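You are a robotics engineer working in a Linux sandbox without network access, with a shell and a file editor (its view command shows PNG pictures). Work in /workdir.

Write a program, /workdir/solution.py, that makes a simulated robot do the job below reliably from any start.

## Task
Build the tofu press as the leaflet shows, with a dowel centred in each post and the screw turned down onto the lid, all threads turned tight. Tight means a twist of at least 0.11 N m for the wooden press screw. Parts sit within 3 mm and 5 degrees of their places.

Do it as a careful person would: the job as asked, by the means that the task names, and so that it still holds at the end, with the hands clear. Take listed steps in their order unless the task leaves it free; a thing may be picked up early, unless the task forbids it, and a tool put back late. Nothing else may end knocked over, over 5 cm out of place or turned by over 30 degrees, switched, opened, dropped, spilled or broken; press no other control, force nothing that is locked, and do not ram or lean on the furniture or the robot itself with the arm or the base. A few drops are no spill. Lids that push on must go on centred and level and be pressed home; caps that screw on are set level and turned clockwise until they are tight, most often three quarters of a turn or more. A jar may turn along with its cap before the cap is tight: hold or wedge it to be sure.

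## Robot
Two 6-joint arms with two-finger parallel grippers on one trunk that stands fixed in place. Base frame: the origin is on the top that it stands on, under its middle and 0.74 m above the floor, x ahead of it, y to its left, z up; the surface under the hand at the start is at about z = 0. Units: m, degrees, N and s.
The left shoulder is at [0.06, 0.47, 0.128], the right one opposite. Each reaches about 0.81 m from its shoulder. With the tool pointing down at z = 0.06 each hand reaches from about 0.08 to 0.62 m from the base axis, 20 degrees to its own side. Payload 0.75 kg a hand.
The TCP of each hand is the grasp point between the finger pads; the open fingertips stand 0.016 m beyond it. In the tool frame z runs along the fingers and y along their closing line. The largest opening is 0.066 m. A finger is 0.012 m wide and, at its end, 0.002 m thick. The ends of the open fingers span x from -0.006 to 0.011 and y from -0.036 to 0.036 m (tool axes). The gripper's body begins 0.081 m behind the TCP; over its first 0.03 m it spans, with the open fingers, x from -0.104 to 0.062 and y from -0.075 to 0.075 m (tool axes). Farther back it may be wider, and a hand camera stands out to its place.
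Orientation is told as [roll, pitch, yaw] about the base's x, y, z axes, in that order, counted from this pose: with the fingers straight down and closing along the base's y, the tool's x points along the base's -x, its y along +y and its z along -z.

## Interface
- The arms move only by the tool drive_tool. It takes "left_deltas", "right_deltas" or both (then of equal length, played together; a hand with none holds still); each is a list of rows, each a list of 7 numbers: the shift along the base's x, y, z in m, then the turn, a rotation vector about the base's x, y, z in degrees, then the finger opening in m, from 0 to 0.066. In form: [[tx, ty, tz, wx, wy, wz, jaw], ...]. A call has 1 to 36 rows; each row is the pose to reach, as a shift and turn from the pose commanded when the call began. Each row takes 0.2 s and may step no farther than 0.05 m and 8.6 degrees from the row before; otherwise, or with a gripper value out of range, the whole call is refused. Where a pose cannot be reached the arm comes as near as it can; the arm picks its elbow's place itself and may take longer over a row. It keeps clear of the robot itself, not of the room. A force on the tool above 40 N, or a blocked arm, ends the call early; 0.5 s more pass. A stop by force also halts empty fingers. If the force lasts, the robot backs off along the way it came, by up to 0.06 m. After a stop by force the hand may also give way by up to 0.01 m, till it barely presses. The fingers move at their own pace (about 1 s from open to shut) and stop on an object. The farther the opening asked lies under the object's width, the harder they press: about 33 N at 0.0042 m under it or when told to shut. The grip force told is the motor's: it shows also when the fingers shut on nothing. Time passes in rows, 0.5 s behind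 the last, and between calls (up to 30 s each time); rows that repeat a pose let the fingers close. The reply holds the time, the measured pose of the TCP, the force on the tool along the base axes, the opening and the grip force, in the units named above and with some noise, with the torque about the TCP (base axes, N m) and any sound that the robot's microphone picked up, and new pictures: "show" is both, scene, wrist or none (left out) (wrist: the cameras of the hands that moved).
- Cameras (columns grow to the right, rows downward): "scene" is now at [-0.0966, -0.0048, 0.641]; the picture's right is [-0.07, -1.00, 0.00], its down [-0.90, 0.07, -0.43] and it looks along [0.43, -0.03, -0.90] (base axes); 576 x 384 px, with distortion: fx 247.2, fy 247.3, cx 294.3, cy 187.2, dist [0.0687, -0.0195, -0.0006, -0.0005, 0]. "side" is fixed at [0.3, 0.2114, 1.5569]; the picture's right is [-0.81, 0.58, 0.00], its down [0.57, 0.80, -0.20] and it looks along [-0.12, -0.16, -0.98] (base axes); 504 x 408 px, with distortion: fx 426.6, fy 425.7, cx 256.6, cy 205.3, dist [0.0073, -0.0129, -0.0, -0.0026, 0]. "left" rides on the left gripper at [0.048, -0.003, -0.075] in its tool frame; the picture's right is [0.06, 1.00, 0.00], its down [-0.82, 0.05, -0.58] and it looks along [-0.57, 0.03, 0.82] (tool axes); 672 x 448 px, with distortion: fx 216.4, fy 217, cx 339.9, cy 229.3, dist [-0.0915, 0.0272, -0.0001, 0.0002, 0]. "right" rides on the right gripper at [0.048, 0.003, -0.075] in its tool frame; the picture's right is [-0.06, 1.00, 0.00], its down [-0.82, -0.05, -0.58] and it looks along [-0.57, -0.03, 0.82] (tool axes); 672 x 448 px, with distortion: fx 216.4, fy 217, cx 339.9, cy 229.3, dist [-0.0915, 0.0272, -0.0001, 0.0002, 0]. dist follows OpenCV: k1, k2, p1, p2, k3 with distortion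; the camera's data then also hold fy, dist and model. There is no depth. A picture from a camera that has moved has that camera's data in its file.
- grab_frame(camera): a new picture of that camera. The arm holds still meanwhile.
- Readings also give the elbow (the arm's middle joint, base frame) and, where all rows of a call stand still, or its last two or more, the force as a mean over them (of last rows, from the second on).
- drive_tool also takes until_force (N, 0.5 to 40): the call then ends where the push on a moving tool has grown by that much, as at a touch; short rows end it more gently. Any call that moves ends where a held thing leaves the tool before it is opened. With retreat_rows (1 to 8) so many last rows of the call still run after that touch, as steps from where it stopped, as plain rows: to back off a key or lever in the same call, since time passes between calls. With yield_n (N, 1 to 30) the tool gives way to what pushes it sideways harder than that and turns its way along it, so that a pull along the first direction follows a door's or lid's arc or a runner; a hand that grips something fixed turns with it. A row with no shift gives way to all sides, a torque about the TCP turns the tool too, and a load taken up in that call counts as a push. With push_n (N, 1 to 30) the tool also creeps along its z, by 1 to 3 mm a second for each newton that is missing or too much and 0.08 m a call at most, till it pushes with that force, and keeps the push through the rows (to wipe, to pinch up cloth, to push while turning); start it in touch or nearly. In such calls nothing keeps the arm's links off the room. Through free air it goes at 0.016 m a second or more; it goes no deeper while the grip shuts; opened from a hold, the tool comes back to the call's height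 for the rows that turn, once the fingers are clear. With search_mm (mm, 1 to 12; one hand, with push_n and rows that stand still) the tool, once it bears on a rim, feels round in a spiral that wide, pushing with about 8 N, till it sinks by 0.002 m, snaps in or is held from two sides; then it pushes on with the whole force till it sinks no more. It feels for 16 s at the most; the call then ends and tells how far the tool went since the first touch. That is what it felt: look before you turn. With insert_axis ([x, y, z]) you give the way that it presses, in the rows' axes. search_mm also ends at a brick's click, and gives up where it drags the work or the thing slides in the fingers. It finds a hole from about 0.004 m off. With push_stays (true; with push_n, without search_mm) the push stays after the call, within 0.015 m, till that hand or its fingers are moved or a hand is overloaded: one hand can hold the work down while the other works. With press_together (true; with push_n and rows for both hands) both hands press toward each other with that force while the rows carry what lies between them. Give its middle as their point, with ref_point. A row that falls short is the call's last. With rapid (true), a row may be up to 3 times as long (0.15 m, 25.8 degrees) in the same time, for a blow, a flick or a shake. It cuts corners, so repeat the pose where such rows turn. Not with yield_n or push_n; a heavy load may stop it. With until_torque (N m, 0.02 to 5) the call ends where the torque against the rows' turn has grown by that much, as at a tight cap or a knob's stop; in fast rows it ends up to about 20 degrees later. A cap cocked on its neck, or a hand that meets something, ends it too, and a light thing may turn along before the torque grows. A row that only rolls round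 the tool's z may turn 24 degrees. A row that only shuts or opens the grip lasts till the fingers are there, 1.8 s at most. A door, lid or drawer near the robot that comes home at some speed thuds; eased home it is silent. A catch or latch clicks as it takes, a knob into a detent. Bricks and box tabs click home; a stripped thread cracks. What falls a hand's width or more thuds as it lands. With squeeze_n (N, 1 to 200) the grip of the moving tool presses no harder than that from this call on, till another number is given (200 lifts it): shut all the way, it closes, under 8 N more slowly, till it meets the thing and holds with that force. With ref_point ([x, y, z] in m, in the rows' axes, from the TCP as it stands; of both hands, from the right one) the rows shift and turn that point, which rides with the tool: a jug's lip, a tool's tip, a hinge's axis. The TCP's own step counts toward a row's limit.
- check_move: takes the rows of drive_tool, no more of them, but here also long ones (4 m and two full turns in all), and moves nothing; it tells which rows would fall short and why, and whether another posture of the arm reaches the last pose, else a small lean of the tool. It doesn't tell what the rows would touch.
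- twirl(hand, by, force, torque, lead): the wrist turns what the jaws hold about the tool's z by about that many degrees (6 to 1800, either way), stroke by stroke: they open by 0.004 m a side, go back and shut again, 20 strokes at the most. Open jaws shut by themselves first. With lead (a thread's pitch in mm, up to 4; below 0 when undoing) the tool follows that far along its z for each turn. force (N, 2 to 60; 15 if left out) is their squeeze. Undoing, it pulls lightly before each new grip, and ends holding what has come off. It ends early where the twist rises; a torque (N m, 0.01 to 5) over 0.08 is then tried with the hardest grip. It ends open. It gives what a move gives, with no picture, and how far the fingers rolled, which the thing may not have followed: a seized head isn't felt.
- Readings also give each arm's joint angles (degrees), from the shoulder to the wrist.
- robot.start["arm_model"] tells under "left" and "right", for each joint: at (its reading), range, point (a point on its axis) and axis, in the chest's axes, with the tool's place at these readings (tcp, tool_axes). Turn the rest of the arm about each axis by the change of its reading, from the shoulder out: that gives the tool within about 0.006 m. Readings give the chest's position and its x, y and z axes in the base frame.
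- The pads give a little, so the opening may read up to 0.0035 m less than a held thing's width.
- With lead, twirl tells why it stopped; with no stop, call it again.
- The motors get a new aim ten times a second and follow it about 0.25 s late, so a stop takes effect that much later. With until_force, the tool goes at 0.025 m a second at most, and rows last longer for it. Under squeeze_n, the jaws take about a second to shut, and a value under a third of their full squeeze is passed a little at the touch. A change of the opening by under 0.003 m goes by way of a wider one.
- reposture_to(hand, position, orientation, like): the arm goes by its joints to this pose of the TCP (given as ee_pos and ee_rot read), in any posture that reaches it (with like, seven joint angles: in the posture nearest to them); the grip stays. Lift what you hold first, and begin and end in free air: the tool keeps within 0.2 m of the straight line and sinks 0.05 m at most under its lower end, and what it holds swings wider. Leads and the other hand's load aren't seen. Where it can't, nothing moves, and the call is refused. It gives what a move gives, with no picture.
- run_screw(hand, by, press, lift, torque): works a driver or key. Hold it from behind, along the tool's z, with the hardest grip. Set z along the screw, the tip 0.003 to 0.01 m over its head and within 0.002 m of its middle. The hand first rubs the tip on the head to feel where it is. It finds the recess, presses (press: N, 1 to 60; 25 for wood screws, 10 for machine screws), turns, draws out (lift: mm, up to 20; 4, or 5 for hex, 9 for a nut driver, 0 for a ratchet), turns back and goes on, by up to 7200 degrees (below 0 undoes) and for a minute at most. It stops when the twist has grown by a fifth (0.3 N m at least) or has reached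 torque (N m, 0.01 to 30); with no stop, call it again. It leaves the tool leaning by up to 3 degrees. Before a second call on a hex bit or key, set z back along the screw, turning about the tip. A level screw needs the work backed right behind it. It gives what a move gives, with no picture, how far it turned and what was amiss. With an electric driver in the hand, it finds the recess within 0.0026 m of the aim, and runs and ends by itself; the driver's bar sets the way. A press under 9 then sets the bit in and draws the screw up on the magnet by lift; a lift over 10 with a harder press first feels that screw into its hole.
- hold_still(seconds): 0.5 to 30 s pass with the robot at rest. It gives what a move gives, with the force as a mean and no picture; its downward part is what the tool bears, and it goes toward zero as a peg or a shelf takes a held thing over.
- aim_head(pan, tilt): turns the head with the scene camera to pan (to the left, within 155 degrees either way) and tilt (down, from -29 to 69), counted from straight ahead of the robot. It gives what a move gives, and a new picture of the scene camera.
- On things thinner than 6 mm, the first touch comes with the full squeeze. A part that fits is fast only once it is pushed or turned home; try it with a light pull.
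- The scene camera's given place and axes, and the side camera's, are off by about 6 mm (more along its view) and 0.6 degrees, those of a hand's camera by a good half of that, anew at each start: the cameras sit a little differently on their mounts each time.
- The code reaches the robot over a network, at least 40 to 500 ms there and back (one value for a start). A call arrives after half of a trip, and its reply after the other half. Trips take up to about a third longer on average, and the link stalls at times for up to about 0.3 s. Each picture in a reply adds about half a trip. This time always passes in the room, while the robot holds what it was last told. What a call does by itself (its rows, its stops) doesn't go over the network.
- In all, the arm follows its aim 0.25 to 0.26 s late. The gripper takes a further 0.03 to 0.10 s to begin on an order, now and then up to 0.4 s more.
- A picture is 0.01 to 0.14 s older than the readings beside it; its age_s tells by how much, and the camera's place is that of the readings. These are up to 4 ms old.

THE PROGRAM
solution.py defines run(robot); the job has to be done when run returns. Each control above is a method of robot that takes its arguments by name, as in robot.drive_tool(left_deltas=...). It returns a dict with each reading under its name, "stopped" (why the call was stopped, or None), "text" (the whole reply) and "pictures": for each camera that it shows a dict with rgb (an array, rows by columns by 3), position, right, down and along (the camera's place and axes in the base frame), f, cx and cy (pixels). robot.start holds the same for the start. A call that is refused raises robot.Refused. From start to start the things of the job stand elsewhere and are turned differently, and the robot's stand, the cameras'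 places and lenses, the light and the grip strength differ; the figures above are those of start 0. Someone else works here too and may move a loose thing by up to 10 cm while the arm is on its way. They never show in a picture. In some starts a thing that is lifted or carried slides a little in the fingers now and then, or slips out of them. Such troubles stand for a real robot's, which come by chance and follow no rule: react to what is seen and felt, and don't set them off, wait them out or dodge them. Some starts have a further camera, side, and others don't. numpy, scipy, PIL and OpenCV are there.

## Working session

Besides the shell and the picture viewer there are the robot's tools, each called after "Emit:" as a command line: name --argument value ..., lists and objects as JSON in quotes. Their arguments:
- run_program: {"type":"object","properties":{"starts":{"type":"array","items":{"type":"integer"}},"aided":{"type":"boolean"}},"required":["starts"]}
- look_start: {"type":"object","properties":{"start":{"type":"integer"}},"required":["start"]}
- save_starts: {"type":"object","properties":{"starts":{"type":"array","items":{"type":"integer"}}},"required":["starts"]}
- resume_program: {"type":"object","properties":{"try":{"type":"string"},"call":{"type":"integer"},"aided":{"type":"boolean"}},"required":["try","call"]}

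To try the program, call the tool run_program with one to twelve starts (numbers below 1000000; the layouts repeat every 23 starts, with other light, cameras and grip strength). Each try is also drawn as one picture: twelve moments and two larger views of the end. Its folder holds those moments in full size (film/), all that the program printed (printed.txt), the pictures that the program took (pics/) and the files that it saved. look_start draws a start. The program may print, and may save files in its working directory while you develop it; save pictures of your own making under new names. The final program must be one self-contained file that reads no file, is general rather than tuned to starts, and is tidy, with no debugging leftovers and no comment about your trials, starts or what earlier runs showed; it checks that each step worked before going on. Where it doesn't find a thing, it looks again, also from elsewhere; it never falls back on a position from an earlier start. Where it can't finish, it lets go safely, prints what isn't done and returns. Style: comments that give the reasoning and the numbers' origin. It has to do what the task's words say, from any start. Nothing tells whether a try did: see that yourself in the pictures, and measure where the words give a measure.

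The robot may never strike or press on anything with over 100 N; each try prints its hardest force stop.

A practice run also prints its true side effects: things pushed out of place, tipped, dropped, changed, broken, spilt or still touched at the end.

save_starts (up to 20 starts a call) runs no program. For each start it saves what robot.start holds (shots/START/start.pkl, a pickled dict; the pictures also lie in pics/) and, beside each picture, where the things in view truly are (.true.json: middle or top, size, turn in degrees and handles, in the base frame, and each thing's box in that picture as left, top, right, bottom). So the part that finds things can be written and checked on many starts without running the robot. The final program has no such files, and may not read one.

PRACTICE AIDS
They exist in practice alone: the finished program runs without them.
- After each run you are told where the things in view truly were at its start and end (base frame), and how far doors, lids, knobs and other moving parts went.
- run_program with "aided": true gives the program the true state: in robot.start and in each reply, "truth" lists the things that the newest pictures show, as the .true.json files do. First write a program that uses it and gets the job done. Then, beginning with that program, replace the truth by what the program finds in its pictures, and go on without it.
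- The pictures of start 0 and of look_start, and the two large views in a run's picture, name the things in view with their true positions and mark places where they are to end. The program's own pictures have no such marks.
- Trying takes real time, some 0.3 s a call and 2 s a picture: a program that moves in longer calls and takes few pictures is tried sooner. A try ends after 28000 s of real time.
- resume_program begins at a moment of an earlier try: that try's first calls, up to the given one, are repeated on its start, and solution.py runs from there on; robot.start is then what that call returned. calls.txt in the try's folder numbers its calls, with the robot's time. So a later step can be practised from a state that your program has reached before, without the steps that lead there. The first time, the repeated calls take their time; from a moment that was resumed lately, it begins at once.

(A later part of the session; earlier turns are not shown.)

```bash
cd /workdir; cat dev/p5_see.py dev/p6_find.py
```

```text
# ---------------------------------------------------------------- the hands' cameras

class HandView(View):
    """A picture from a hand, with the joint angles and the opening at which it was taken."""

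    def __init__(self, arm, picture):
        super().__init__(picture)
        # Fits of the base from all sides show the lens to differ from its data sheet by this many pixels.
        self.centre += (-0.4, -2.0)
        self.focal -= (1.7, 1.2)
        self.arm, self.q, self.width = arm, arm.q.copy(), arm.width
        self.place()

    def place(self):
        self.T = self.arm.tool_at(self.q) @ self.arm.mount
        mask = np.zeros(self.hidden.shape, np.uint8)
        for k, hull in itertools.product((-1, 1), FINGER_HULLS):
            corners = (np.array(hull) * 1e-3 + [0, self.width / 2, 0]) * [1, k, 1]
            a, b = np.triu_indices(len(corners), 1)
            points = (corners[a] + np.linspace(0, 1, 12)[:, None, None] * (corners[b] - corners[a])).reshape(-1, 3)
            pixels = self.project(apply(self.T @ inv(self.arm.mount), points))[0]
            cv2.fillConvexPoly(mask, cv2.convexHull(np.clip(pixels, -3000, 3000).astype(np.int32)), 1)
        mask[-8:] = 1
        self.hidden = cv2.dilate(mask, np.ones((7, 7))) > 0


class Link:
    """Ties a hand's camera to where its arm's model puts it. What the model leaves out is about 1 mm and 0.2 degrees."""

    def __init__(self, view, slack=1.0):
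        self.body, self.weight = view, np.diag(1 / (slack * spread(1.2, 0.22)) ** 2)

    def miss(self):
        view, arm = self.body, self.body.arm
        joints = arm.true_joints(view.q) + np.vstack([np.zeros(6), 1e-5 * np.eye(6)])
        poses = forward(arm.shoulder, joints)[0] @ arm.mount
        slope = np.array([gap(T, poses[0]) for T in poses[1:]]).T / 1e-5
        return gap(view.T, poses[0]), [(view, np.eye(6)), (arm.offsets, -slope), (arm.sag, -slope * moments(view.q))]


def find_mount(arm, views):
    """Where the camera sits on its hand, from the fingers' edges in its pictures. Returns how well they fit."""
    bare = []
    for view in views:
        bare.append(copy.copy(view))
        bare[-1].T, bare[-1].hidden = np.eye(4), np.zeros_like(view.hidden)
    shape, told, best = fingers_shape(views[0].width), inv(arm.mount), (0, None)
    # The mount is told to within about 3 mm, which is some 10 px at the fingers, so the fit starts from all sides.
    for shift in sorted(itertools.product((0, -0.004, 0.004), repeat=3), key=norm):
        fingers = Body(shifted(told, shift), shape)
        fit = Fit(bare, [fingers], [Tie(fingers, None, told, spread(3, 0.3))], reaches=(24, 12, 6, 3, 2))
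        best = max(best, (fit.support(fingers)[0], fingers.T), key=lambda pair: pair[0])
        if best[0] > 0.94:
            break
    if best[0] > 0.6:
        arm.mount = inv(best[1])
    return best[0]


def chroma(rgb):
    """Two numbers for the hue that don't depend on the brightness: log(red / green) and log(green / blue)."""
    logs = np.log(cv2.GaussianBlur(rgb.astype(np.float32), (0, 0), 0.8) + 4)
    return logs[..., :2] - logs[..., 1:], logs.max(2)


def table_colour(views):
    """The bare table's hue: blue boards lie to one side of it and wood to the other, so it is the median."""
    spots = np.mgrid[0.1:0.46:0.01, -0.5:0.5:0.01, 0:1].reshape(3, -1).T
    hues = []
    for view in views:
        pixels, seen = view.project(spots)
        hue, light = (view.at(layer, pixels) for layer in chroma(view.rgb))
        seen &= ~view.at(view.hidden, pixels)
        hues.append(hue[seen & (light > np.percentile(light[seen], 90) - 0.7)] if seen.any() else hue[:0])
    return np.median(np.vstack(hues), axis=0)


def base_in_view(view, base):
    """The base's pose as this one camera sees it, however far its arm is from being calibrated, or None."""
    cell, grid = 0.005, np.mgrid[-0.1:0.7:0.005, -0.4:0.4:0.005, 0.04:0.041].reshape(3, -1).T
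    pixels, seen = view.project(grid)
    seen &= ~view.at(view.hidden, pixels)
    hue = view.at(chroma(view.rgb)[0], pixels) - view.arm.white
    wood = (np.where((hue[:, 0] > 0.08) & (hue.sum(1) > 0.2), 1, -1) * seen).reshape(160, 160).astype(np.float32)
    u, v = np.mgrid[-35:36, -35:36] * cell
    guesses = []
    for yaw in np.arange(0, 180, 6) * DEG:
        c, s = math.cos(yaw), math.sin(yaw)
        beyond = np.maximum(np.abs(c * u + s * v) - 0.13, np.abs(c * v - s * u) - 0.085)
        score = cv2.filter2D(wood, -1, ((beyond < 0) * 2.0 - (beyond < 0.025)).astype(np.float32),
                             borderType=cv2.BORDER_CONSTANT)
        guesses.append((score.max(), pose(grid[score.argmax()] - 0.02 * Z, yaw * Z)))
    for guess in [base.T] * (base.T is not None) + [T for _, T in sorted(guesses, key=lambda pair: -pair[0])[:3]]:
        for reaches in ((16, 8, 4, 2), (8, 4, 2)):
            body = Body(guess, base.shape)
            support, count = Fit([view], [body], [Tie(body, None, guess, spread(20, 4))], reaches=reaches).support(body)
            if support > 0.78 and count > (150 if base.T is None else 100):
                return body.T
    return None


def resting(body, height):
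    """The belief that a part stands upright with its middle at this height."""
    return Tie(body, None, pose([*body.T[:2, 3], height], yaw_of(body.T) * Z), spread((30, 30, 0.3), (0.05, 0.05, 10)))


def calibrate(arms, views, base):
    """Finds the base, and each arm's joint offsets and sag, which make all cameras agree on its place.

    Returns the pictures that show the base well; with fewer than two from an arm, that arm is not calibrated.
    """
    sights = []
    for arm in arms:
        tries = ((base_in_view(view, base), view) for view in views if view.arm is arm)
        sights += itertools.islice((sight for sight in tries if sight[0] is not None), 4)
    if not sights:
        return []
    middle = np.median([T[:3, 3] for T, _ in sights], axis=0)
    base.T = pose([*middle[:2], 0.02], yaw_of(sights[0][0]) * Z)
    good = []
    for T, view in sights:
        T = T @ pose(rot=Z * math.pi * (T[:3, 0] @ base.T[:3, 0] < 0))
        # No camera is more than 8 degrees from its reading; more would be a wrong fit.
        if norm(gap(T, base.T)[3:]) < 14 * DEG and norm(gap(T, base.T)[:3]) < 0.08:
            view.T = base.T @ inv(T) @ view.T
            good.append(view)
    settings = [numbers for arm in arms for numbers in (arm.offsets, arm.sag)]
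    Fit(good, [base], settings + [Link(view) for view in good] + [resting(base, 0.02)], reaches=(3, 2))
    for view in views:
        view.place()
    fit = Fit(views, [base], settings + [Link(view) for view in views] + [resting(base, 0.02)], reaches=(6, 3, 2))
    return [view for view in views if fit.support(base, view)[0] > 0.7 and fit.support(base, view)[1] > 80]


# ---------------------------------------------------------------- finding things

# Where each material lies in the plane of hues, counted from the table's: shade and blur draw it out to a line.
HUES = {PALE: [(0.09, 0.07), (0.24, 0.35)], YELLOW: [(0.07, 0.17), (0.2, 0.52)],
        RED: [(0.12, -0.16), (0.35, 0.03), (0.5, 0.2)], BROWN: [(0.05, -0.11), (0.25, 0.06), (0.32, 0.35)],
        BLUE: [(-0.26, -0.29), (-0.14, -0.2)], TABLE: [(-0.005, -0.02), (0.03, 0.08)],
        PAPER: [(-0.025, -0.08), (-0.04, -0.14)]}


def hue_table():
    hues = np.mgrid[-1:1:0.01, -1:1:0.01].transpose(1, 2, 0) + 0.005
    lines = [np.vstack([np.linspace(a, b, 20) for a, b in zip(line, line[1:])]) for line in HUES.values()]
    # The materials differ less in the first number than in the second.
    distances = [cKDTree(line * (1.6, 1)).query(hues * (1.6, 1))[0] for line in lines]
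    return np.array(list(HUES), np.uint8)[np.argmin(distances, 0)]


MATERIALS = hue_table()


def materials(view):
    """Each pixel's material. What is dark and not wood is the robot or deep shade, and tells nothing."""
    if not hasattr(view, "materials"):
        hue, light = chroma(view.rgb)
        index = np.clip((hue - view.arm.white + 1) * 100, 0, 199).astype(int)
        view.materials = MATERIALS[index[..., 0], index[..., 1]]
        dark = light < np.percentile(light[~view.hidden], 90) - 1.0
        view.materials[view.hidden | dark & (view.materials > BLUE)] = UNKNOWN
    return view.materials


def behind_sheet(leaflet, eye, points):
    """Which points the leaflet's sheet hides from the eye."""
    to_sheet = inv(leaflet.T @ pose(0.0065 * Z, -60 * DEG * Y))
    eye, points = apply(to_sheet, eye), apply(to_sheet, points)
    meet = eye + (points - eye) * (eye[2] / (eye[2] - points[:, 2:] + 1e-9))
    return (eye[2] * points[:, 2] < 0) & (np.abs(meet[:, 0] - 0.145) < 0.156) & (np.abs(meet[:, 1]) < 0.215)


def votes(views, points, give_up=np.inf, leaflet=None):
    """For each point, how much of the evidence is for each material; near cameras count for more.

    A point with more than `give_up` of evidence against wood isn't looked at any further.
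    """
    tally = np.zeros((len(points), UNKNOWN + 1), np.float32)
    index = np.arange(len(points))
    for view in views:
        pixels, seen = view.project(points[index])
        if leaflet:
            seen &= ~behind_sheet(leaflet, view.T[:3, 3], points[index])
        weight = np.minimum(1, 0.35 ** 2 / ((points[index[seen]] - view.T[:3, 3]) ** 2).sum(1)) ** 1.5
        tally[index[seen], view.at(materials(view), pixels[seen])] += weight
        index = index[tally[index, BLUE:UNKNOWN].sum(1) < give_up]
    return tally[:, :UNKNOWN]


def best_rectangle(evidence, grid, halves, yaws, rim=0.02):
    """Where on a map a rectangle has the most evidence inside it and the least on a rim around it."""
    cell = grid[1, 0, 0] - grid[0, 0, 0]
    reach = math.ceil((math.hypot(*halves) + rim) / cell)
    u, v = np.mgrid[-reach:reach + 1, -reach:reach + 1] * cell

    def match(yaw):
        c, s = math.cos(yaw), math.sin(yaw)
        beyond = np.maximum(np.abs(c * u + s * v) - halves[0], np.abs(c * v - s * u) - halves[1])
        kernel = (2 * np.clip(0.5 - beyond / cell, 0, 1) - (beyond < rim)).astype(np.float32)
        score = cv2.filter2D(evidence.astype(np.float32), -1, kernel, borderType=cv2.BORDER_CONSTANT) / np.abs(kernel).sum()
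        return score.max(), yaw, score.argmax()

    rough = max(map(match, yaws))[1]
    score, yaw, index = max(map(match, rough + np.arange(-4, 5) * DEG))
    return score, pose(grid.reshape(-1, 3)[index], yaw * Z)


def table_grid(x, y, z, cell):
    return np.mgrid[x[0]:x[1]:cell, y[0]:y[1]:cell, z:z + 1e-6][..., 0].transpose(1, 2, 0)


def find_boards(views):
    """The two blue boards (300 x 260 mm, top at 10 mm), as poses of their middles."""
    grid = table_grid((0, 0.7), (-0.66, 0.66), 0.01, 0.004)
    tally = votes(views, grid.reshape(-1, 3))
    evidence = ((tally[:, BLUE] - tally[:, TABLE]) / (tally[:, BLUE] + tally[:, TABLE] + 0.3)).reshape(grid.shape[:2])
    boards = []
    for _ in range(2):
        score, T = best_rectangle(evidence, grid, (0.15, 0.13), np.arange(0, 180, 8) * DEG)
        if score > 0.4:
            boards.append(T)
            evidence[(np.abs(apply(inv(T), grid)[..., :2]) < (0.16, 0.14)).all(-1)] = -1
    return boards


def find_leaflet(views):
    """The leaflet, or None where it isn't seen."""
    grid = table_grid((0.3, 0.8), (-0.5, 0.5), 0, 0.004)
    tally = votes(views, grid.reshape(-1, 3))
    # Shaded paper can have the table's hue, but bare table never has a fifth of its votes for paper.
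    paper, total = tally[:, PAPER], tally[:, BLUE:].sum(1)
    evidence = np.clip((paper - 0.15 * total) / (0.15 * total + 0.05), -1, 1).reshape(grid.shape[:2])
    # Whatever lies behind the leaflet looks like paper too, so only a 100 mm strip along its front is matched.
    evidence[np.cumsum(evidence > 0.3, axis=0) * 0.004 > 0.1] = 0
    score, T = best_rectangle(evidence, grid, (0.05, 0.21), np.arange(-40, 41, 8) * DEG)
    if score < 0.25:
        return None
    fits = []
    for aside in (0, -0.015, 0.015, -0.03, 0.03):
        sheet = Body(T @ pose([-0.05, aside, 0]), leaflet_shape())
        fit = Fit(views, [sheet], [Tie(sheet, None, sheet.T, spread((15, 15, 1), (0.1, 0.1, 2)))], reaches=(12, 6, 3))
        fits.append((fit.weakest(sheet), sheet))
    return max(fits, key=lambda pair: pair[0])[1]


def depth_in(shape, points):
    """How far points in a part's frame lie outside its boxes; below zero they are inside."""
    beyond = np.abs(points[..., None, :] - shape.centres) - shape.halves
    return np.linalg.norm(np.maximum(beyond, 0), axis=-1) + np.minimum(beyond.max(-1), 0)


class Hull:
    """The space that looks like wood from every camera, by colour: roughly the parts, and a bit more."""

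    CELL = 0.005

    def __init__(self, views, low, high, taken, leaflet):
        self.low = np.array(low)
        layers = []
        for z in np.arange(low[2], high[2], self.CELL):
            grid = table_grid((low[0], high[0]), (low[1], high[1]), z, self.CELL)
            tally = votes(views, grid.reshape(-1, 3), 1.2, leaflet)
            total = tally.sum(1, keepdims=True)
            wood = tally[:, :BLUE].sum(1, keepdims=True) / (total + 0.08)
            layer = np.clip((wood - 0.55) / 0.3, 0, 1) * np.minimum(tally[:, :BLUE] / (0.5 * total + 1e-6), 1)
            layers.append(layer.reshape(*grid.shape[:2], BLUE))
        self.field, self.views = np.stack(layers, 2), views
        self.cells = tuple(np.argwhere(self.field.max(-1) > 0).T)
        self.points, self.wood = self.low + np.transpose(self.cells) * self.CELL, self.field[self.cells]
        self.fresh = np.array([view.sees(self.points, None, ()) for view in views])
        self.seen = self.fresh.sum(0)
        for body in taken:
            self.clear(body)

    def clear(self, body):
        """Takes away a known body, and most of the space that looks like wood only because the body is behind it."""
        self.wood[depth_in(body.shape, apply(inv(body.T), self.points)).min(-1) < 0.005] = 0
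        for view, fresh in zip(self.views, self.fresh):
            index, eye = np.flatnonzero(fresh & self.wood.any(1)), view.T[:3, 3]
            fresh[index] = ~blocked(eye, eye + 3 * (self.points[index] - eye), body, 0.003)
        self.field[self.cells] = self.wood * np.clip(self.fresh.sum(0) / (0.35 * self.seen + 1e-6), 0.1, 1)[:, None]

    def guesses(self, shape, count):
        """Poses that put the part's inside on its own colours and its surroundings on none, best first."""
        chance = np.random.default_rng(0)
        size = shape.size
        cloud = chance.uniform(-size - 0.012, size + 0.012, (20000, 3))
        depth = depth_in(shape, cloud)
        inner = np.flatnonzero(depth.min(1) < 0)[:70]
        outer = np.flatnonzero((depth.min(1) > 0.006) & (depth.min(1) < 0.012))[:90]
        points, colours = cloud[np.r_[inner, outer]], shape.colours[depth[np.r_[inner, outer]].argmin(1)]
        weights = np.r_[np.full(len(inner), 1 / len(inner)), np.full(len(outer), -0.6 / len(outer))].astype(np.float32)
        soft = ndimage.gaussian_filter(self.field, (0.5, 0.5, 0.5, 0))
        strides = np.array(soft.strides[:3]) // soft.itemsize

        def score(places, rots):
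            """Several places on the grid with one turn, or as many places as turns."""
            cells = (places - self.low) / self.CELL
            whole = np.rint(cells).astype(int)
            rest = (cells - whole)[..., None, :] if rots.ndim == 3 else 0
            steps = np.rint(points @ np.swapaxes(rots, -1, -2) / self.CELL + rest).astype(int) @ strides + colours
            reach = (np.abs(rots[..., 2, :]) * size).sum(-1)
            sunk = np.minimum(places[..., 2] - reach + 0.004, 0)
            return soft.take((whole @ strides)[..., None] + steps, mode="clip") @ weights + 20 * sunk

        index = np.argwhere(ndimage.maximum_filter(self.field[..., np.unique(shape.colours)].max(-1), 2) > 0.5)
        places = self.low + self.CELL * index[(index % 2 == 0).all(1)]
        if not len(places):
            return []
        seeds = []
        for tip in shape.stances:
            rots = [turn(yaw * Z) @ turn(tip) for yaw in np.arange(0, 180, 12) * DEG]
            scores = np.array([score(places, rot) for rot in rots])
            for _ in range(count):
                r, p = np.unravel_index(scores.argmax(), scores.shape)
                seeds.append(pose(places[p], rots[r]))
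                scores[:, np.linalg.norm(places - places[p], axis=1) < 0.04] = -1
        found = []
        for T in seeds:
            for scale in (1.5, 1.2, 1, 0.7, 0.7, 0.5, 0.3):
                twists = chance.normal(size=(150, 6)) * spread(5, 6) * scale
                scores = score(T[:3, 3] + twists[:, :3], Rotation.from_rotvec(twists[:, 3:]).as_matrix() @ T[:3, :3])
                T = nudged(T, twists[np.argsort(-scores)[:12]].mean(0))
            found.append((scores.max(), T))
        # Upright is by far the likeliest stance, so its guesses are always kept.
        rest = sorted(found[count:], key=lambda pair: -pair[0])[:2 * count]
        return [T for value, T in found[:count] + rest if value > 0.1]


def colour_share(views, body, others):
    """From 0 to 1: how much of a grid of points inside the part shows in its colours; 85 % counts as all."""
    shape, grid = body.shape, np.mgrid[-0.7:0.8:0.7, -0.7:0.8:0.7, -0.7:0.8:0.7].reshape(3, -1).T
    points = apply(body.T, (shape.centres[:, None] + shape.halves[:, None] * grid).reshape(-1, 3))
    shown = np.concatenate([view.at(materials(view), view.project(points[view.sees(points, None, others)])[0]) for view in views])
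    return min(1, np.isin(shown, shape.colours).sum() / ((shown != UNKNOWN).sum() + 1) / 0.85)


def best_views(views, place, count):
    """The nearest pictures that show a place."""
    clear = [view for view in views if view.sees(place[None], None, ())[0]]
    return sorted(clear, key=lambda view: norm(view.T[:3, 3] - place))[:count]


class Sighting:
    """A part fitted from a guess: its pose, how well edges and colours agree (0 to 1), and how much edge it explains."""

    def __init__(self, views, shape, guess, others, deviations=spread(10, 8), reaches=(8, 4, 2)):
        body = Body(guess, shape)
        near = [other for other in others if norm(other.T[:3, 3] - guess[:3, 3]) < 0.3]
        fit = Fit(views, [body], [Tie(body, None, guess, deviations)], near, reaches)
        count = fit.support(body)[1]
        self.T, self.views = body.T, views
        self.quality = fit.quality(body) * colour_share(views, body, near) if count else 0.0
        if apply(body.T, shape.points)[:, 2].min() < -0.006:
            self.quality = 0
        # A part upside down shows much the same edges, but is far less likely.
        count *= 1 + 0.3 * (body.T[2, 2] > 0.9)
        self.merit = (self.quality - 0.45) * count if self.quality > 0.45 else self.quality - 0.45


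def improve(best, shape, others):
    """Tries a fit's look-alikes: the part turned over, slid along its length or rolled about it."""
    chance, length = np.random.default_rng(0), np.eye(3)[shape.size.argmax()]
    turns = [math.pi * X, math.pi * Y] + [math.pi / 2 * Z] * int(shape.size[2] > 0.6 * shape.size.max())
    for _ in range(5):
        # A turned part keeps its bulk in place, which isn't the middle of its box.
        starts = [best.T @ pose(shape.bulk, rot) @ pose(-shape.bulk) for rot in turns]
        if best.quality < 0.75:
            starts += [best.T @ pose(k * 0.012 * length) for k in (-2, -1, 1, 2)]
            starts += [best.T @ pose(rot=k * 25 * DEG * length) for k in (-1, 1)]
            starts += [nudged(best.T, chance.normal(size=6) * spread(6, 8)) for _ in range(3)]
        rival = max((Sighting(best.views, shape, T, others) for T in starts), key=lambda sighting: sighting.merit)
        if rival.merit < best.merit + 0.05 * abs(best.merit):
            break
        best = rival
    return best


def best_sighting(views, shape, guesses, others):
    """The best fit that the guesses lead to, or None."""
    first = [Sighting(best_views(views, T[:3, 3], 6), shape, T, others) for T in guesses]
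    found = []
    for sighting in sorted(first, key=lambda sighting: -sighting.quality)[:6]:
        found.append(improve(sighting, shape, others))
        if found[-1].quality > 0.62:
            break
    return max(found, key=lambda sighting: sighting.quality, default=None)
```

```bash
cd /workdir; cat dev/p7_plan.py
```

```text
# ---------------------------------------------------------------- planning

# Balls that cover the gripper in the tool's frame (x, y, z, radius in mm): the rail, the bracket opposite the camera,
# the camera and the motors. They follow the spans that are given for it and its looks in the pictures.
HAND = np.array([(0, 52, -94, 24), (0, -52, -94, 24), (0, 22, -94, 28), (0, -22, -94, 28), (-48, 0, -106, 24),
                 (-82, 0, -104, 25), (48, 0, -78, 15), (38, 0, -102, 24), (0, 0, -135, 38), (0, 0, -180, 38)]) * 1e-3
FINGER_BALLS = np.array([(3.5, 1.5, 11.5, 4.5), (3, 3.5, 3, 6.5), (2, 6, -9, 10), (0, 11, -27, 15), (-3, 13, -52, 21),
                         (5, 28, -52, 16)]) * 1e-3
TIPS = np.array([0.0035, 0, 0.015])
BACK_OFF = 0.06


def balls(arm, q, opening):
    """The balls' middles and radii for postures; the fingers' come first."""
    T, elbow, wrist = forward(arm.shoulder, arm.true_joints(q))
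    own = np.vstack([(FINGER_BALLS + [0, opening / 2, 0, 0]) * [1, k, 1, 1] for k in (-1, 1)] + [HAND])
    # The upper arm runs straight up to a corner, and from there 60 mm forward to the elbow.
    joints = arm.true_joints(q)
    upper = 0.3 * (spin(Z, joints[:, 0]) @ spin(Y, joints[:, 1]))[..., 2]
    links = [wrist + f * (elbow - wrist) for f in np.linspace(0, 1, 7)] + [arm.shoulder + f * upper for f in (1, 0.8, 0.6)]
    middles = np.concatenate([own[:, :3] @ np.swapaxes(T[:, :3, :3], 1, 2) + T[:, None, :3, 3], np.stack(links, 1)], 1)
    return middles, np.r_[own[:, 3], [0.036] * 6, 0.048, 0.04, 0.04, 0.04]


def distance(points, radii, bodies, most=0.04):
    """For each row of balls, the least distance to the bodies, up to `most`."""
    least = np.full(points.shape[:-1], most)
    for body in bodies:
        local, shape = apply(inv(body.T), points), body.shape
        reach = np.broadcast_to(radii + shape.ROUND, least.shape)
        near = (np.maximum(local - shape.high, shape.low - local).max(-1) < most + reach)
        if near.any():
            least[near] = np.minimum(least[near], depth_in(shape, local[near]).min(-1) - reach[near])
    return least.min(-1)


def carried(shape, poses):
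    return shape.skin @ np.swapaxes(poses[:, :3, :3], 1, 2) + poses[:, None, :3, 3]


class Grasp:
    """A way to hold a part: the tool's pose in the part's frame. Only a firm grasp will do for fitting the part.

    The open fingers have `room` on each side; they come from, and leave to, `back` behind the grasp.
    """

    def __init__(self, tips, closing, way, width, cost, firm, room, back=BACK_OFF):
        rot = np.c_[np.cross(closing, way), closing, way]
        self.T, self.width, self.cost, self.firm = pose(tips - rot @ TIPS, rot), width, cost, firm
        self.opening, self.back = min(width + 2 * room, OPEN), back


def grasps(shape, closing, width, spots, tilts, firm=True, cost=0.0, room=9):
    """Grasps from above with the fingertips at the spots (mm), leaning by the tilts about the closing line."""
    found = []
    for (rank, spot), tilt, sign in itertools.product(enumerate(spots), tilts, (1, -1)):
        grasp = Grasp(np.array(spot) * 1e-3, sign * closing, turn(closing * tilt * DEG) @ -Z, width * 1e-3,
                      cost + 0.15 * rank + firm * abs(tilt) / 100, firm, room * 1e-3)
        if distance(apply(grasp.T, HAND[:, :3]), HAND[:, 3], [Body(np.eye(4), shape)]) > 0.005:
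            found.append(grasp)
    return found


class Part(Body):
    """A part of the press. In the base's frame, `place` is where it belongs and `seat` where it sits once it is
    fitted; `grip` is its pose in the tool's frame while it is held."""

    def __init__(self, name, shape, ways):
        super().__init__(None, shape)
        self.name, self.grasps, self.place, self.seat, self.grip = name, ways, np.eye(4), None, None
        self.has_sat, self.refits = False, 0

    def stance(self):
        """The turn from upright that lays the part on the face that is now nearest to the table."""
        up = np.eye(3)[np.abs(self.T[2, :3]).argmax()]
        up = up * np.sign(self.T[2, :3] @ up)
        return turn(unit(np.cross(up, Z)) * math.pi / 2) if abs(up[2]) < 1 else turn(X * math.pi * (up[2] < 0))

    def level(self):
        """A dowel's roll about its axis can't be seen, so its z is counted as up."""
        if self.name == "dowel" and self.T is not None:
            axis = self.T[:3, 1]
            across = unit(np.cross(axis, Z))
            self.T = pose(self.T[:3, 3], np.c_[across, axis, np.cross(across, axis)])


def make_parts():
    """The base and the other parts, each kind under its name."""
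    leans, around = (0, -15, 15, -30, 30, -45, 45), range(-135, 136, 15)
    base, long, short, lid = base_shape(), long_shape(), short_shape(), lid_shape()
    post, beam, dowel, screw = post_shape(), beam_shape(), dowel_shape(), screw_shape()
    # The base is dragged by the strip between a groove and its side.
    strip = [(x, y, 16.5) for x in (0, -30, 30, -60, 60) for y in (-67.9, 67.9)]
    # Flat faces touch the pads only at the tips, so those go low on a side, near the edge that has to find its groove.
    low = [(0, 0, -3), (20, 0, -3), (-20, 0, -3)]
    # A side that lies flat is taken by the tab beyond a notch, and stood up by leaning the hand the other way.
    long_tabs, short_tabs = [(-72.85, 0, 17), (72.85, 0, 17)], [(-57.85, 0, -11), (57.85, 0, -11)]
    # The screw is turned by the wrist's last joint, so the two share their axis. Over the press the arm then has little reach left.
    coaxial = [Grasp(turn(a * Z) @ [-TIPS[0], 0, 0.02], turn(a * Z) @ Y, -Z, 0.0435, 0, True, 0.009, back=0.032)
               for a in np.arange(12) * 30 * DEG]
    # A post would swivel about the closing line when its foot is pushed in, unless that line runs along the push.
    kinds = {"long side": (long, 2, grasps(long, Y, 10, low, leans[:5]) + grasps(long, X, 14.3, long_tabs, around, False, room=2.2)),
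             "short side": (short, 2, grasps(short, Y, 10, low, leans[:5]) + grasps(short, X, 14.3, short_tabs, around, False, room=2.2)),
             "lid": (lid, 1, grasps(lid, X, 39.4, [(0, 0, 15)], leans) + grasps(lid, Y, 34.6, [(0, 0, 15)], leans)
                     + grasps(lid, X, 39.4, [(0, 0, 22)], around, False) + grasps(lid, Y, 34.6, [(0, 0, 22)], around, False)),
             "post": (post, 2, grasps(post, X, 26, [(0, 0, 42), (0, 0, 15)], leans + (-60, 60))
                      + grasps(post, X, 26, [(0, 0, 15), (0, 0, -25)], around, False)
                      + grasps(post, Y, 40, [(0, 0, 15), (0, 0, -10), (0, 0, -38), (0, 0, -75)], around, False)),
             "beam": (beam, 1, grasps(beam, Y, 44, [(0, 0, -9)], leans) + grasps(beam, Y, 44, [(0, 0, -5)], leans, cost=0.5, room=4)),
             "dowel": (dowel, 2, grasps(dowel, X, 10, [(0, y, -6) for y in (-8, 8, -30, 30)], leans, room=6)),
             "screw": (screw, 1, coaxial + sum((grasps(screw, turn(a * Z) @ Y, 43.5, [(0, 0, 26)], around, False)
                                                for a in np.arange(4) * math.pi / 4), []))}
    parts = {name: [Part(name, shape, ways) for _ in range(count)] for name, (shape, count, ways) in kinds.items()}
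    return Part("base", base, grasps(base, Y, 34.3, strip, leans[:5], room=3.5)), parts


class Planner:
    """Knows where everything is, and finds ways for the arms between it all."""

    def __init__(self, robot):
        self.arms = [Arm(robot, "left"), Arm(robot, "right")]
        self.base, self.kinds = make_parts()
        self.parts = sum(self.kinds.values(), [])
        self.fixtures, self.boards, self.leaflet = [Body(np.eye(4), room_shape())], [], None
        self.kept_free = []
        self.chance = np.random.default_rng(0)

    def solids(self, *without):
        return [body for body in self.fixtures + [self.base] + self.parts
                if body.T is not None and body not in without and not any(arm.held is body for arm in self.arms)]

    def loose(self):
        return [part for part in self.parts if part.seat is None]

    def clearance(self, arm, q, opening, without=(), load=False):
        """For each posture, how far the arm, and its load if asked, is from the table, the things and the other arm."""
        middles, radii = balls(arm, q, opening)
        solids, other = self.solids(*without), self.arms[arm is self.arms[0]]
        # The table counts for less, since its height is known better than anything else.
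        least = np.minimum(distance(middles, radii, solids), (middles[..., 2] - radii).min(1) + 0.003)
        theirs, their_radii = balls(other, other.q[None], other.jaw)
        points = [(middles, radii)]
        if load:
            skin = carried(arm.held.shape, arm.tool_at(q) @ arm.held.grip)
            least = np.minimum.reduce([least, distance(skin, 0.0, solids), skin[..., 2].min(1)])
            points.append((skin[:, ::5], 0.01))
        for spots, sizes in points:
            apart = np.linalg.norm(spots[:, :, None] - theirs[0], axis=-1) - their_radii
            least = np.minimum(least, (apart.min(2) - sizes).min(1) - 0.01)
        return least

    def route(self, arm, goal, margin=0.02):
        """Postures to swing through to the goal, straight if possible, else by way of one or two higher ones."""
        def room(*corners):
            legs = [np.linspace(a, b, 2 + int(np.abs(b - a).max() / (2.5 * DEG))) for a, b in zip(corners, corners[1:])]
            q = np.vstack(legs)
            # Close to either end, the way needn't be wider than that end is.
            places = arm.tool_at(q)[:, :3, 3]
            wanted = np.minimum.reduce([np.full(len(q), margin)] + [
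                at - 0.002 + 0.2 * np.linalg.norm(places - place, axis=1) for at, place in zip(ends, ends_at)])
            return all((self.clearance(arm, q[k::4], arm.jaw, load=load) >= wanted[k::4]).all() for k in range(min(4, len(q))))

        load = arm.held is not None
        ends = self.clearance(arm, np.array([arm.q, goal]), arm.jaw, load=load)
        ends_at = arm.tool_at(np.array([arm.q, goal]))[:, :3, 3]
        if room(arm.q, goal):
            return [goal]
        ways = []
        for k in range(600):
            fractions = np.sort(self.chance.uniform(-0.1, 1.1, 1 + k % 2).clip(0, 1))
            corners = arm.q + fractions[:, None] * (goal - arm.q) + self.chance.normal(size=(len(fractions), 6)) * k / 22 * DEG
            # Leaning the upper arm back and opening the elbow raises the hand.
            corners += self.chance.uniform(0.1, 1) * np.array([0, -20, -12, 0, 25, 0]) * DEG * (0.5 + k / 300)
            # An end that lies down between things is left or reached from above, or from behind the hand.
            above = [arm.joints_for(shifted(T, self.chance.uniform(0.02, 0.16) * unit(Z - T[:3, 2] * self.chance.uniform())))
                     for T in arm.tool_at(np.array([arm.q, goal]))]
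            first, middle, last = (k % 3 and self.chance.random() < 0.7 for _ in range(3))
            corners = np.clip(above[:1] * first + list(corners) * (middle or not (first or last)) + above[1:] * last, LOWEST, HIGHEST)
            ways.append((np.abs(np.diff(np.vstack([arm.q, corners, goal]), axis=0))[:, :5].sum(), list(corners) + [goal]))
        for _, corners in sorted(ways, key=lambda way: way[0]):
            if room(arm.q, *corners):
                return corners
        raise Trouble(f"the {arm.name} arm has no free way")

    def rate(self, arm, ways, poses, part):
        """How well each grasp suits a part that passes through the poses, the hand coming or going at the last one.

        The rating is from 0 to 2, for room in the joints and around the hand, or -inf where it can't be done.
        """
        tools = np.array([[T @ way.T for T in poses] + [poses[-1] @ way.T @ pose(-f * way.back * Z) for f in (0.5, 1)]
                          for way in ways])
        q = arm.joints_for(tools)
        slack = np.where(np.abs(q - q[:, :1]).max((1, 2)) < 70 * DEG, leeway(q).min(1), -1)
        rating = np.full(len(ways), -np.inf)
        for opening in {way.opening for way in ways}:
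            index = np.flatnonzero((slack > 1 * DEG) & [way.opening == opening for way in ways])
            if len(index):
                room = self.clearance(arm, q[index].reshape(-1, 6), opening, [part]).reshape(len(index), -1).min(1)
                merit = np.sqrt(np.minimum(slack[index] / (20 * DEG), 1)) + np.sqrt(np.clip(room / 0.015, 0, 1))
                rating[index] = np.where(room > 0.001, merit, -np.inf)
        return rating

    def lift_for(self, part, T):
        """The way a part comes free from where it lies: straight up, or aslant from under something."""
        solids, skin = self.solids(part, *self.boards), carried(part.shape, T[None])
        at_rest = distance(skin, 0.0, solids)[0]
        lifts = [0.04 * Z] + [0.05 * turn(a * Z) @ unit([1, 0, rise]) for rise in (1, 0.4) for a in np.arange(8) * math.pi / 4]
        rooms = [distance(skin + np.linspace(0.1, 1, 6)[:, None, None] * lift, 0.0, solids) for lift in lifts]
        merits = [(room.min() > min(at_rest, 0.003) - 0.002) * min(room[-1], 0.012) + 0.002 * (k == 0) for k, room in enumerate(rooms)]
        return lifts[int(np.argmax(merits))]

    def rate_resting(self, arm, ways, part, T, lift=0.04 * Z):
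        return self.rate(arm, ways, [shifted(T, lift), T], part)

    def direct(self, parts, paths):
        """The best (rating, part, arm, grasp, path) that takes one of the parts to the end of one of the paths."""
        best = (-np.inf,)
        for part, arm in itertools.product(parts, self.arms):
            ways = [way for way in part.grasps if way.firm]
            here = self.rate_resting(arm, ways, part, part.T, self.lift_for(part, part.T)) - [way.cost for way in ways]
            for path in paths if here.max() > -np.inf else ():
                rating = here + 1.5 * self.rate(arm, ways, path, part)
                best = max(best, (rating.max(), part, arm, ways[rating.argmax()], path), key=lambda plan: plan[0])
        return best if best[0] > -np.inf else None

    def free_spots(self, part, stance):
        """Poses in which the part would rest clear of everything, on the table or wholly on a board, in random order."""
        solids, foot = self.solids(part, *self.boards), -apply(pose(rot=stance), part.shape.skin)[:, 2].min()
        for margin in np.linspace(0.04, 0.015, 40):
            draws = self.chance.uniform((0.05, -0.56, -math.pi), (0.6, 0.56, math.pi), (200, 3))
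            poses = np.array([pose([x, y, foot], turn(yaw * Z) @ stance) for x, y, yaw in draws])
            skins = carried(part.shape, poses)
            good = (skins[..., 0].min(1) > -0.03) & (np.abs(skins[..., 1]).max(1) < 0.58)
            for bodies, least in ((self.kept_free, 0.012), (solids, margin)):
                good[good] = distance(skins[good], 0.0, bodies, 0.05) > least
            for T, skin in zip(poses[good], skins[good, None]):
                if distance(skin, 0.0, self.boards)[0] > 0.01:
                    yield T
                for board in self.boards:
                    if (np.abs(apply(inv(board.T), skin[0])[:, :2]) < (0.143, 0.123)).all():
                        if distance(skin + 0.021 * Z, 0.0, [board])[0] > 0.01:
                            yield shifted(T, 0.01 * Z)

    def stopover(self, part, paths):
        """The best (rating, part, arm, grasp, path) that sets the part down where it can be taken on from.

        Where none is found, it is set down as it lies, somewhere with more room around it.
        """
        lift = self.lift_for(part, part.T)
        here = {arm: self.rate_resting(arm, part.grasps, part, part.T, lift) - [way.cost for way in part.grasps] for arm in self.arms}
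        firm = [way for way in part.grasps if way.firm]
        there = {arm: np.max([self.rate(arm, firm, path, part) for path in paths], 0) - [way.cost for way in firm]
                 for arm in self.arms}
        for stance, onward in ((np.eye(3), True), (part.stance(), False)):
            plans = []
            for T in itertools.islice(self.free_spots(part, stance), 250):
                for arm in self.arms:
                    index = np.flatnonzero(here[arm] > -np.inf)
                    if not len(index):
                        continue
                    rating = here[arm][index] + self.rate_resting(arm, [part.grasps[k] for k in index], part, T)
                    if rating.max() == -np.inf:
                        continue
                    if onward:
                        then = max((there[other] + self.rate_resting(other, firm, part, T)).max() for other in self.arms)
                    else:
                        then = np.isfinite(self.rate_resting(arm, part.grasps, part, T)).sum() / 10
                    rating += then - 2 * norm(T[:3, 3] - part.T[:3, 3])
                    if then > -np.inf:
                        plans.append((rating.max(), part, arm, part.grasps[index[rating.argmax()]], [shifted(T, 0.04 * Z), T]))
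                if len(plans) >= 25:
                    break
            if plans:
                return max(plans, key=lambda plan: plan[0])
        return None

    def choose_site(self):
        """Where to build. Only near (0.25, 0) do both arms reach all of the press, the right one with its fingers
        upright as the screw needs; lengthwise along x, the posts' ways in lie between the boards."""
        lanes = block_shape(((-130, 130), (-85, 85), (5, 30)), ((-168, 168), (-24, 24), (5, 160)))
        sites = sorted(itertools.product(np.arange(0.23, 0.3, 0.005), np.arange(-0.06, 0.08, 0.005), np.arange(-20, 21, 4) * DEG),
                       key=lambda site: norm(np.subtract(site, (0.25, -0.005, 0)) * (1, 1, 0.08)))
        for x, y, yaw in sites:
            if distance(carried(lanes, pose([x, y, 0], yaw * Z)[None]), 0.0, self.fixtures)[0] > 0.008:
                return pose([x, y, 0.02], yaw * Z)
        raise Trouble("there is no room to build in")

    def base_ways(self, site):
        """Poses along which the base could slide to the site past the fixed things, shortest way first."""
        start = np.r_[self.base.T[:2, 3], yaw_of(self.base.T)]
        turn_by = (yaw_of(site) - start[2] + math.pi / 2) % math.pi - math.pi / 2
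        ways = []
        for by, k in itertools.product((turn_by, turn_by - math.copysign(math.pi, turn_by)), range(40)):
            end = np.r_[site[:2, 3], start[2] + by]
            via = start + (end - start) * self.chance.uniform(0, 1, 3) + self.chance.normal(size=3) * (0.02, 0.02, 0)
            corners = [start, via if k else (start + end) / 2, end]
            lengths = [norm((b - a) * (1, 1, 0.15)) for a, b in zip(corners, corners[1:])]
            steps = np.vstack([np.linspace(a, b, 2 + int(n / 0.01))[1:] for a, b, n in zip(corners, corners[1:], lengths)])
            ways.append((sum(lengths), np.array([pose([x, y, 0.02], yaw * Z) for x, y, yaw in np.vstack([start, steps])])))
        for _, poses in sorted(ways, key=lambda way: way[0]):
            if not self.in_the_way(poses, self.fixtures, 0.008):
                yield poses

    def in_the_way(self, poses, bodies, margin):
        """The bodies that the sliding base would come near, or nearer than it is."""
        skin = carried(self.base.shape, poses)
        skin = skin[:, (np.abs(self.base.shape.skin[:, :2]) > (0.12, 0.075)).any(1)]
        rooms = [(body, distance(skin, 0.0, [body])) for body in bodies]
        return [body for body, room in rooms if room.min() < min(margin, room[0] - 0.001)]

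    def drag_plan(self, poses):
        """The (arm, grasp, poses) that take the base farthest along a way in one hold."""
        best = (0,)
        for arm, way in itertools.product(self.arms, self.base.grasps):
            start = self.rate_resting(arm, [way], self.base, poses[0], 0 * Z)[0]
            if start == -np.inf:
                continue
            q = arm.joints_for(poses @ way.T)
            good = (leeway(q) > 3 * DEG) & (self.clearance(arm, q, way.opening, [self.base]) > 0.008)
            good[1:] &= np.abs(np.diff(q, axis=0)).max(1) < 20 * DEG
            count = int(np.argmin(np.r_[good, False]))
            if count > 1:
                end = self.rate_resting(arm, [way], self.base, poses[count - 1], 0 * Z)[0]
                best = max(best, (10 * count / len(poses) + start + end - way.cost, arm, way, poses[:count]), key=lambda plan: plan[0])
        return best[1:] or None
```

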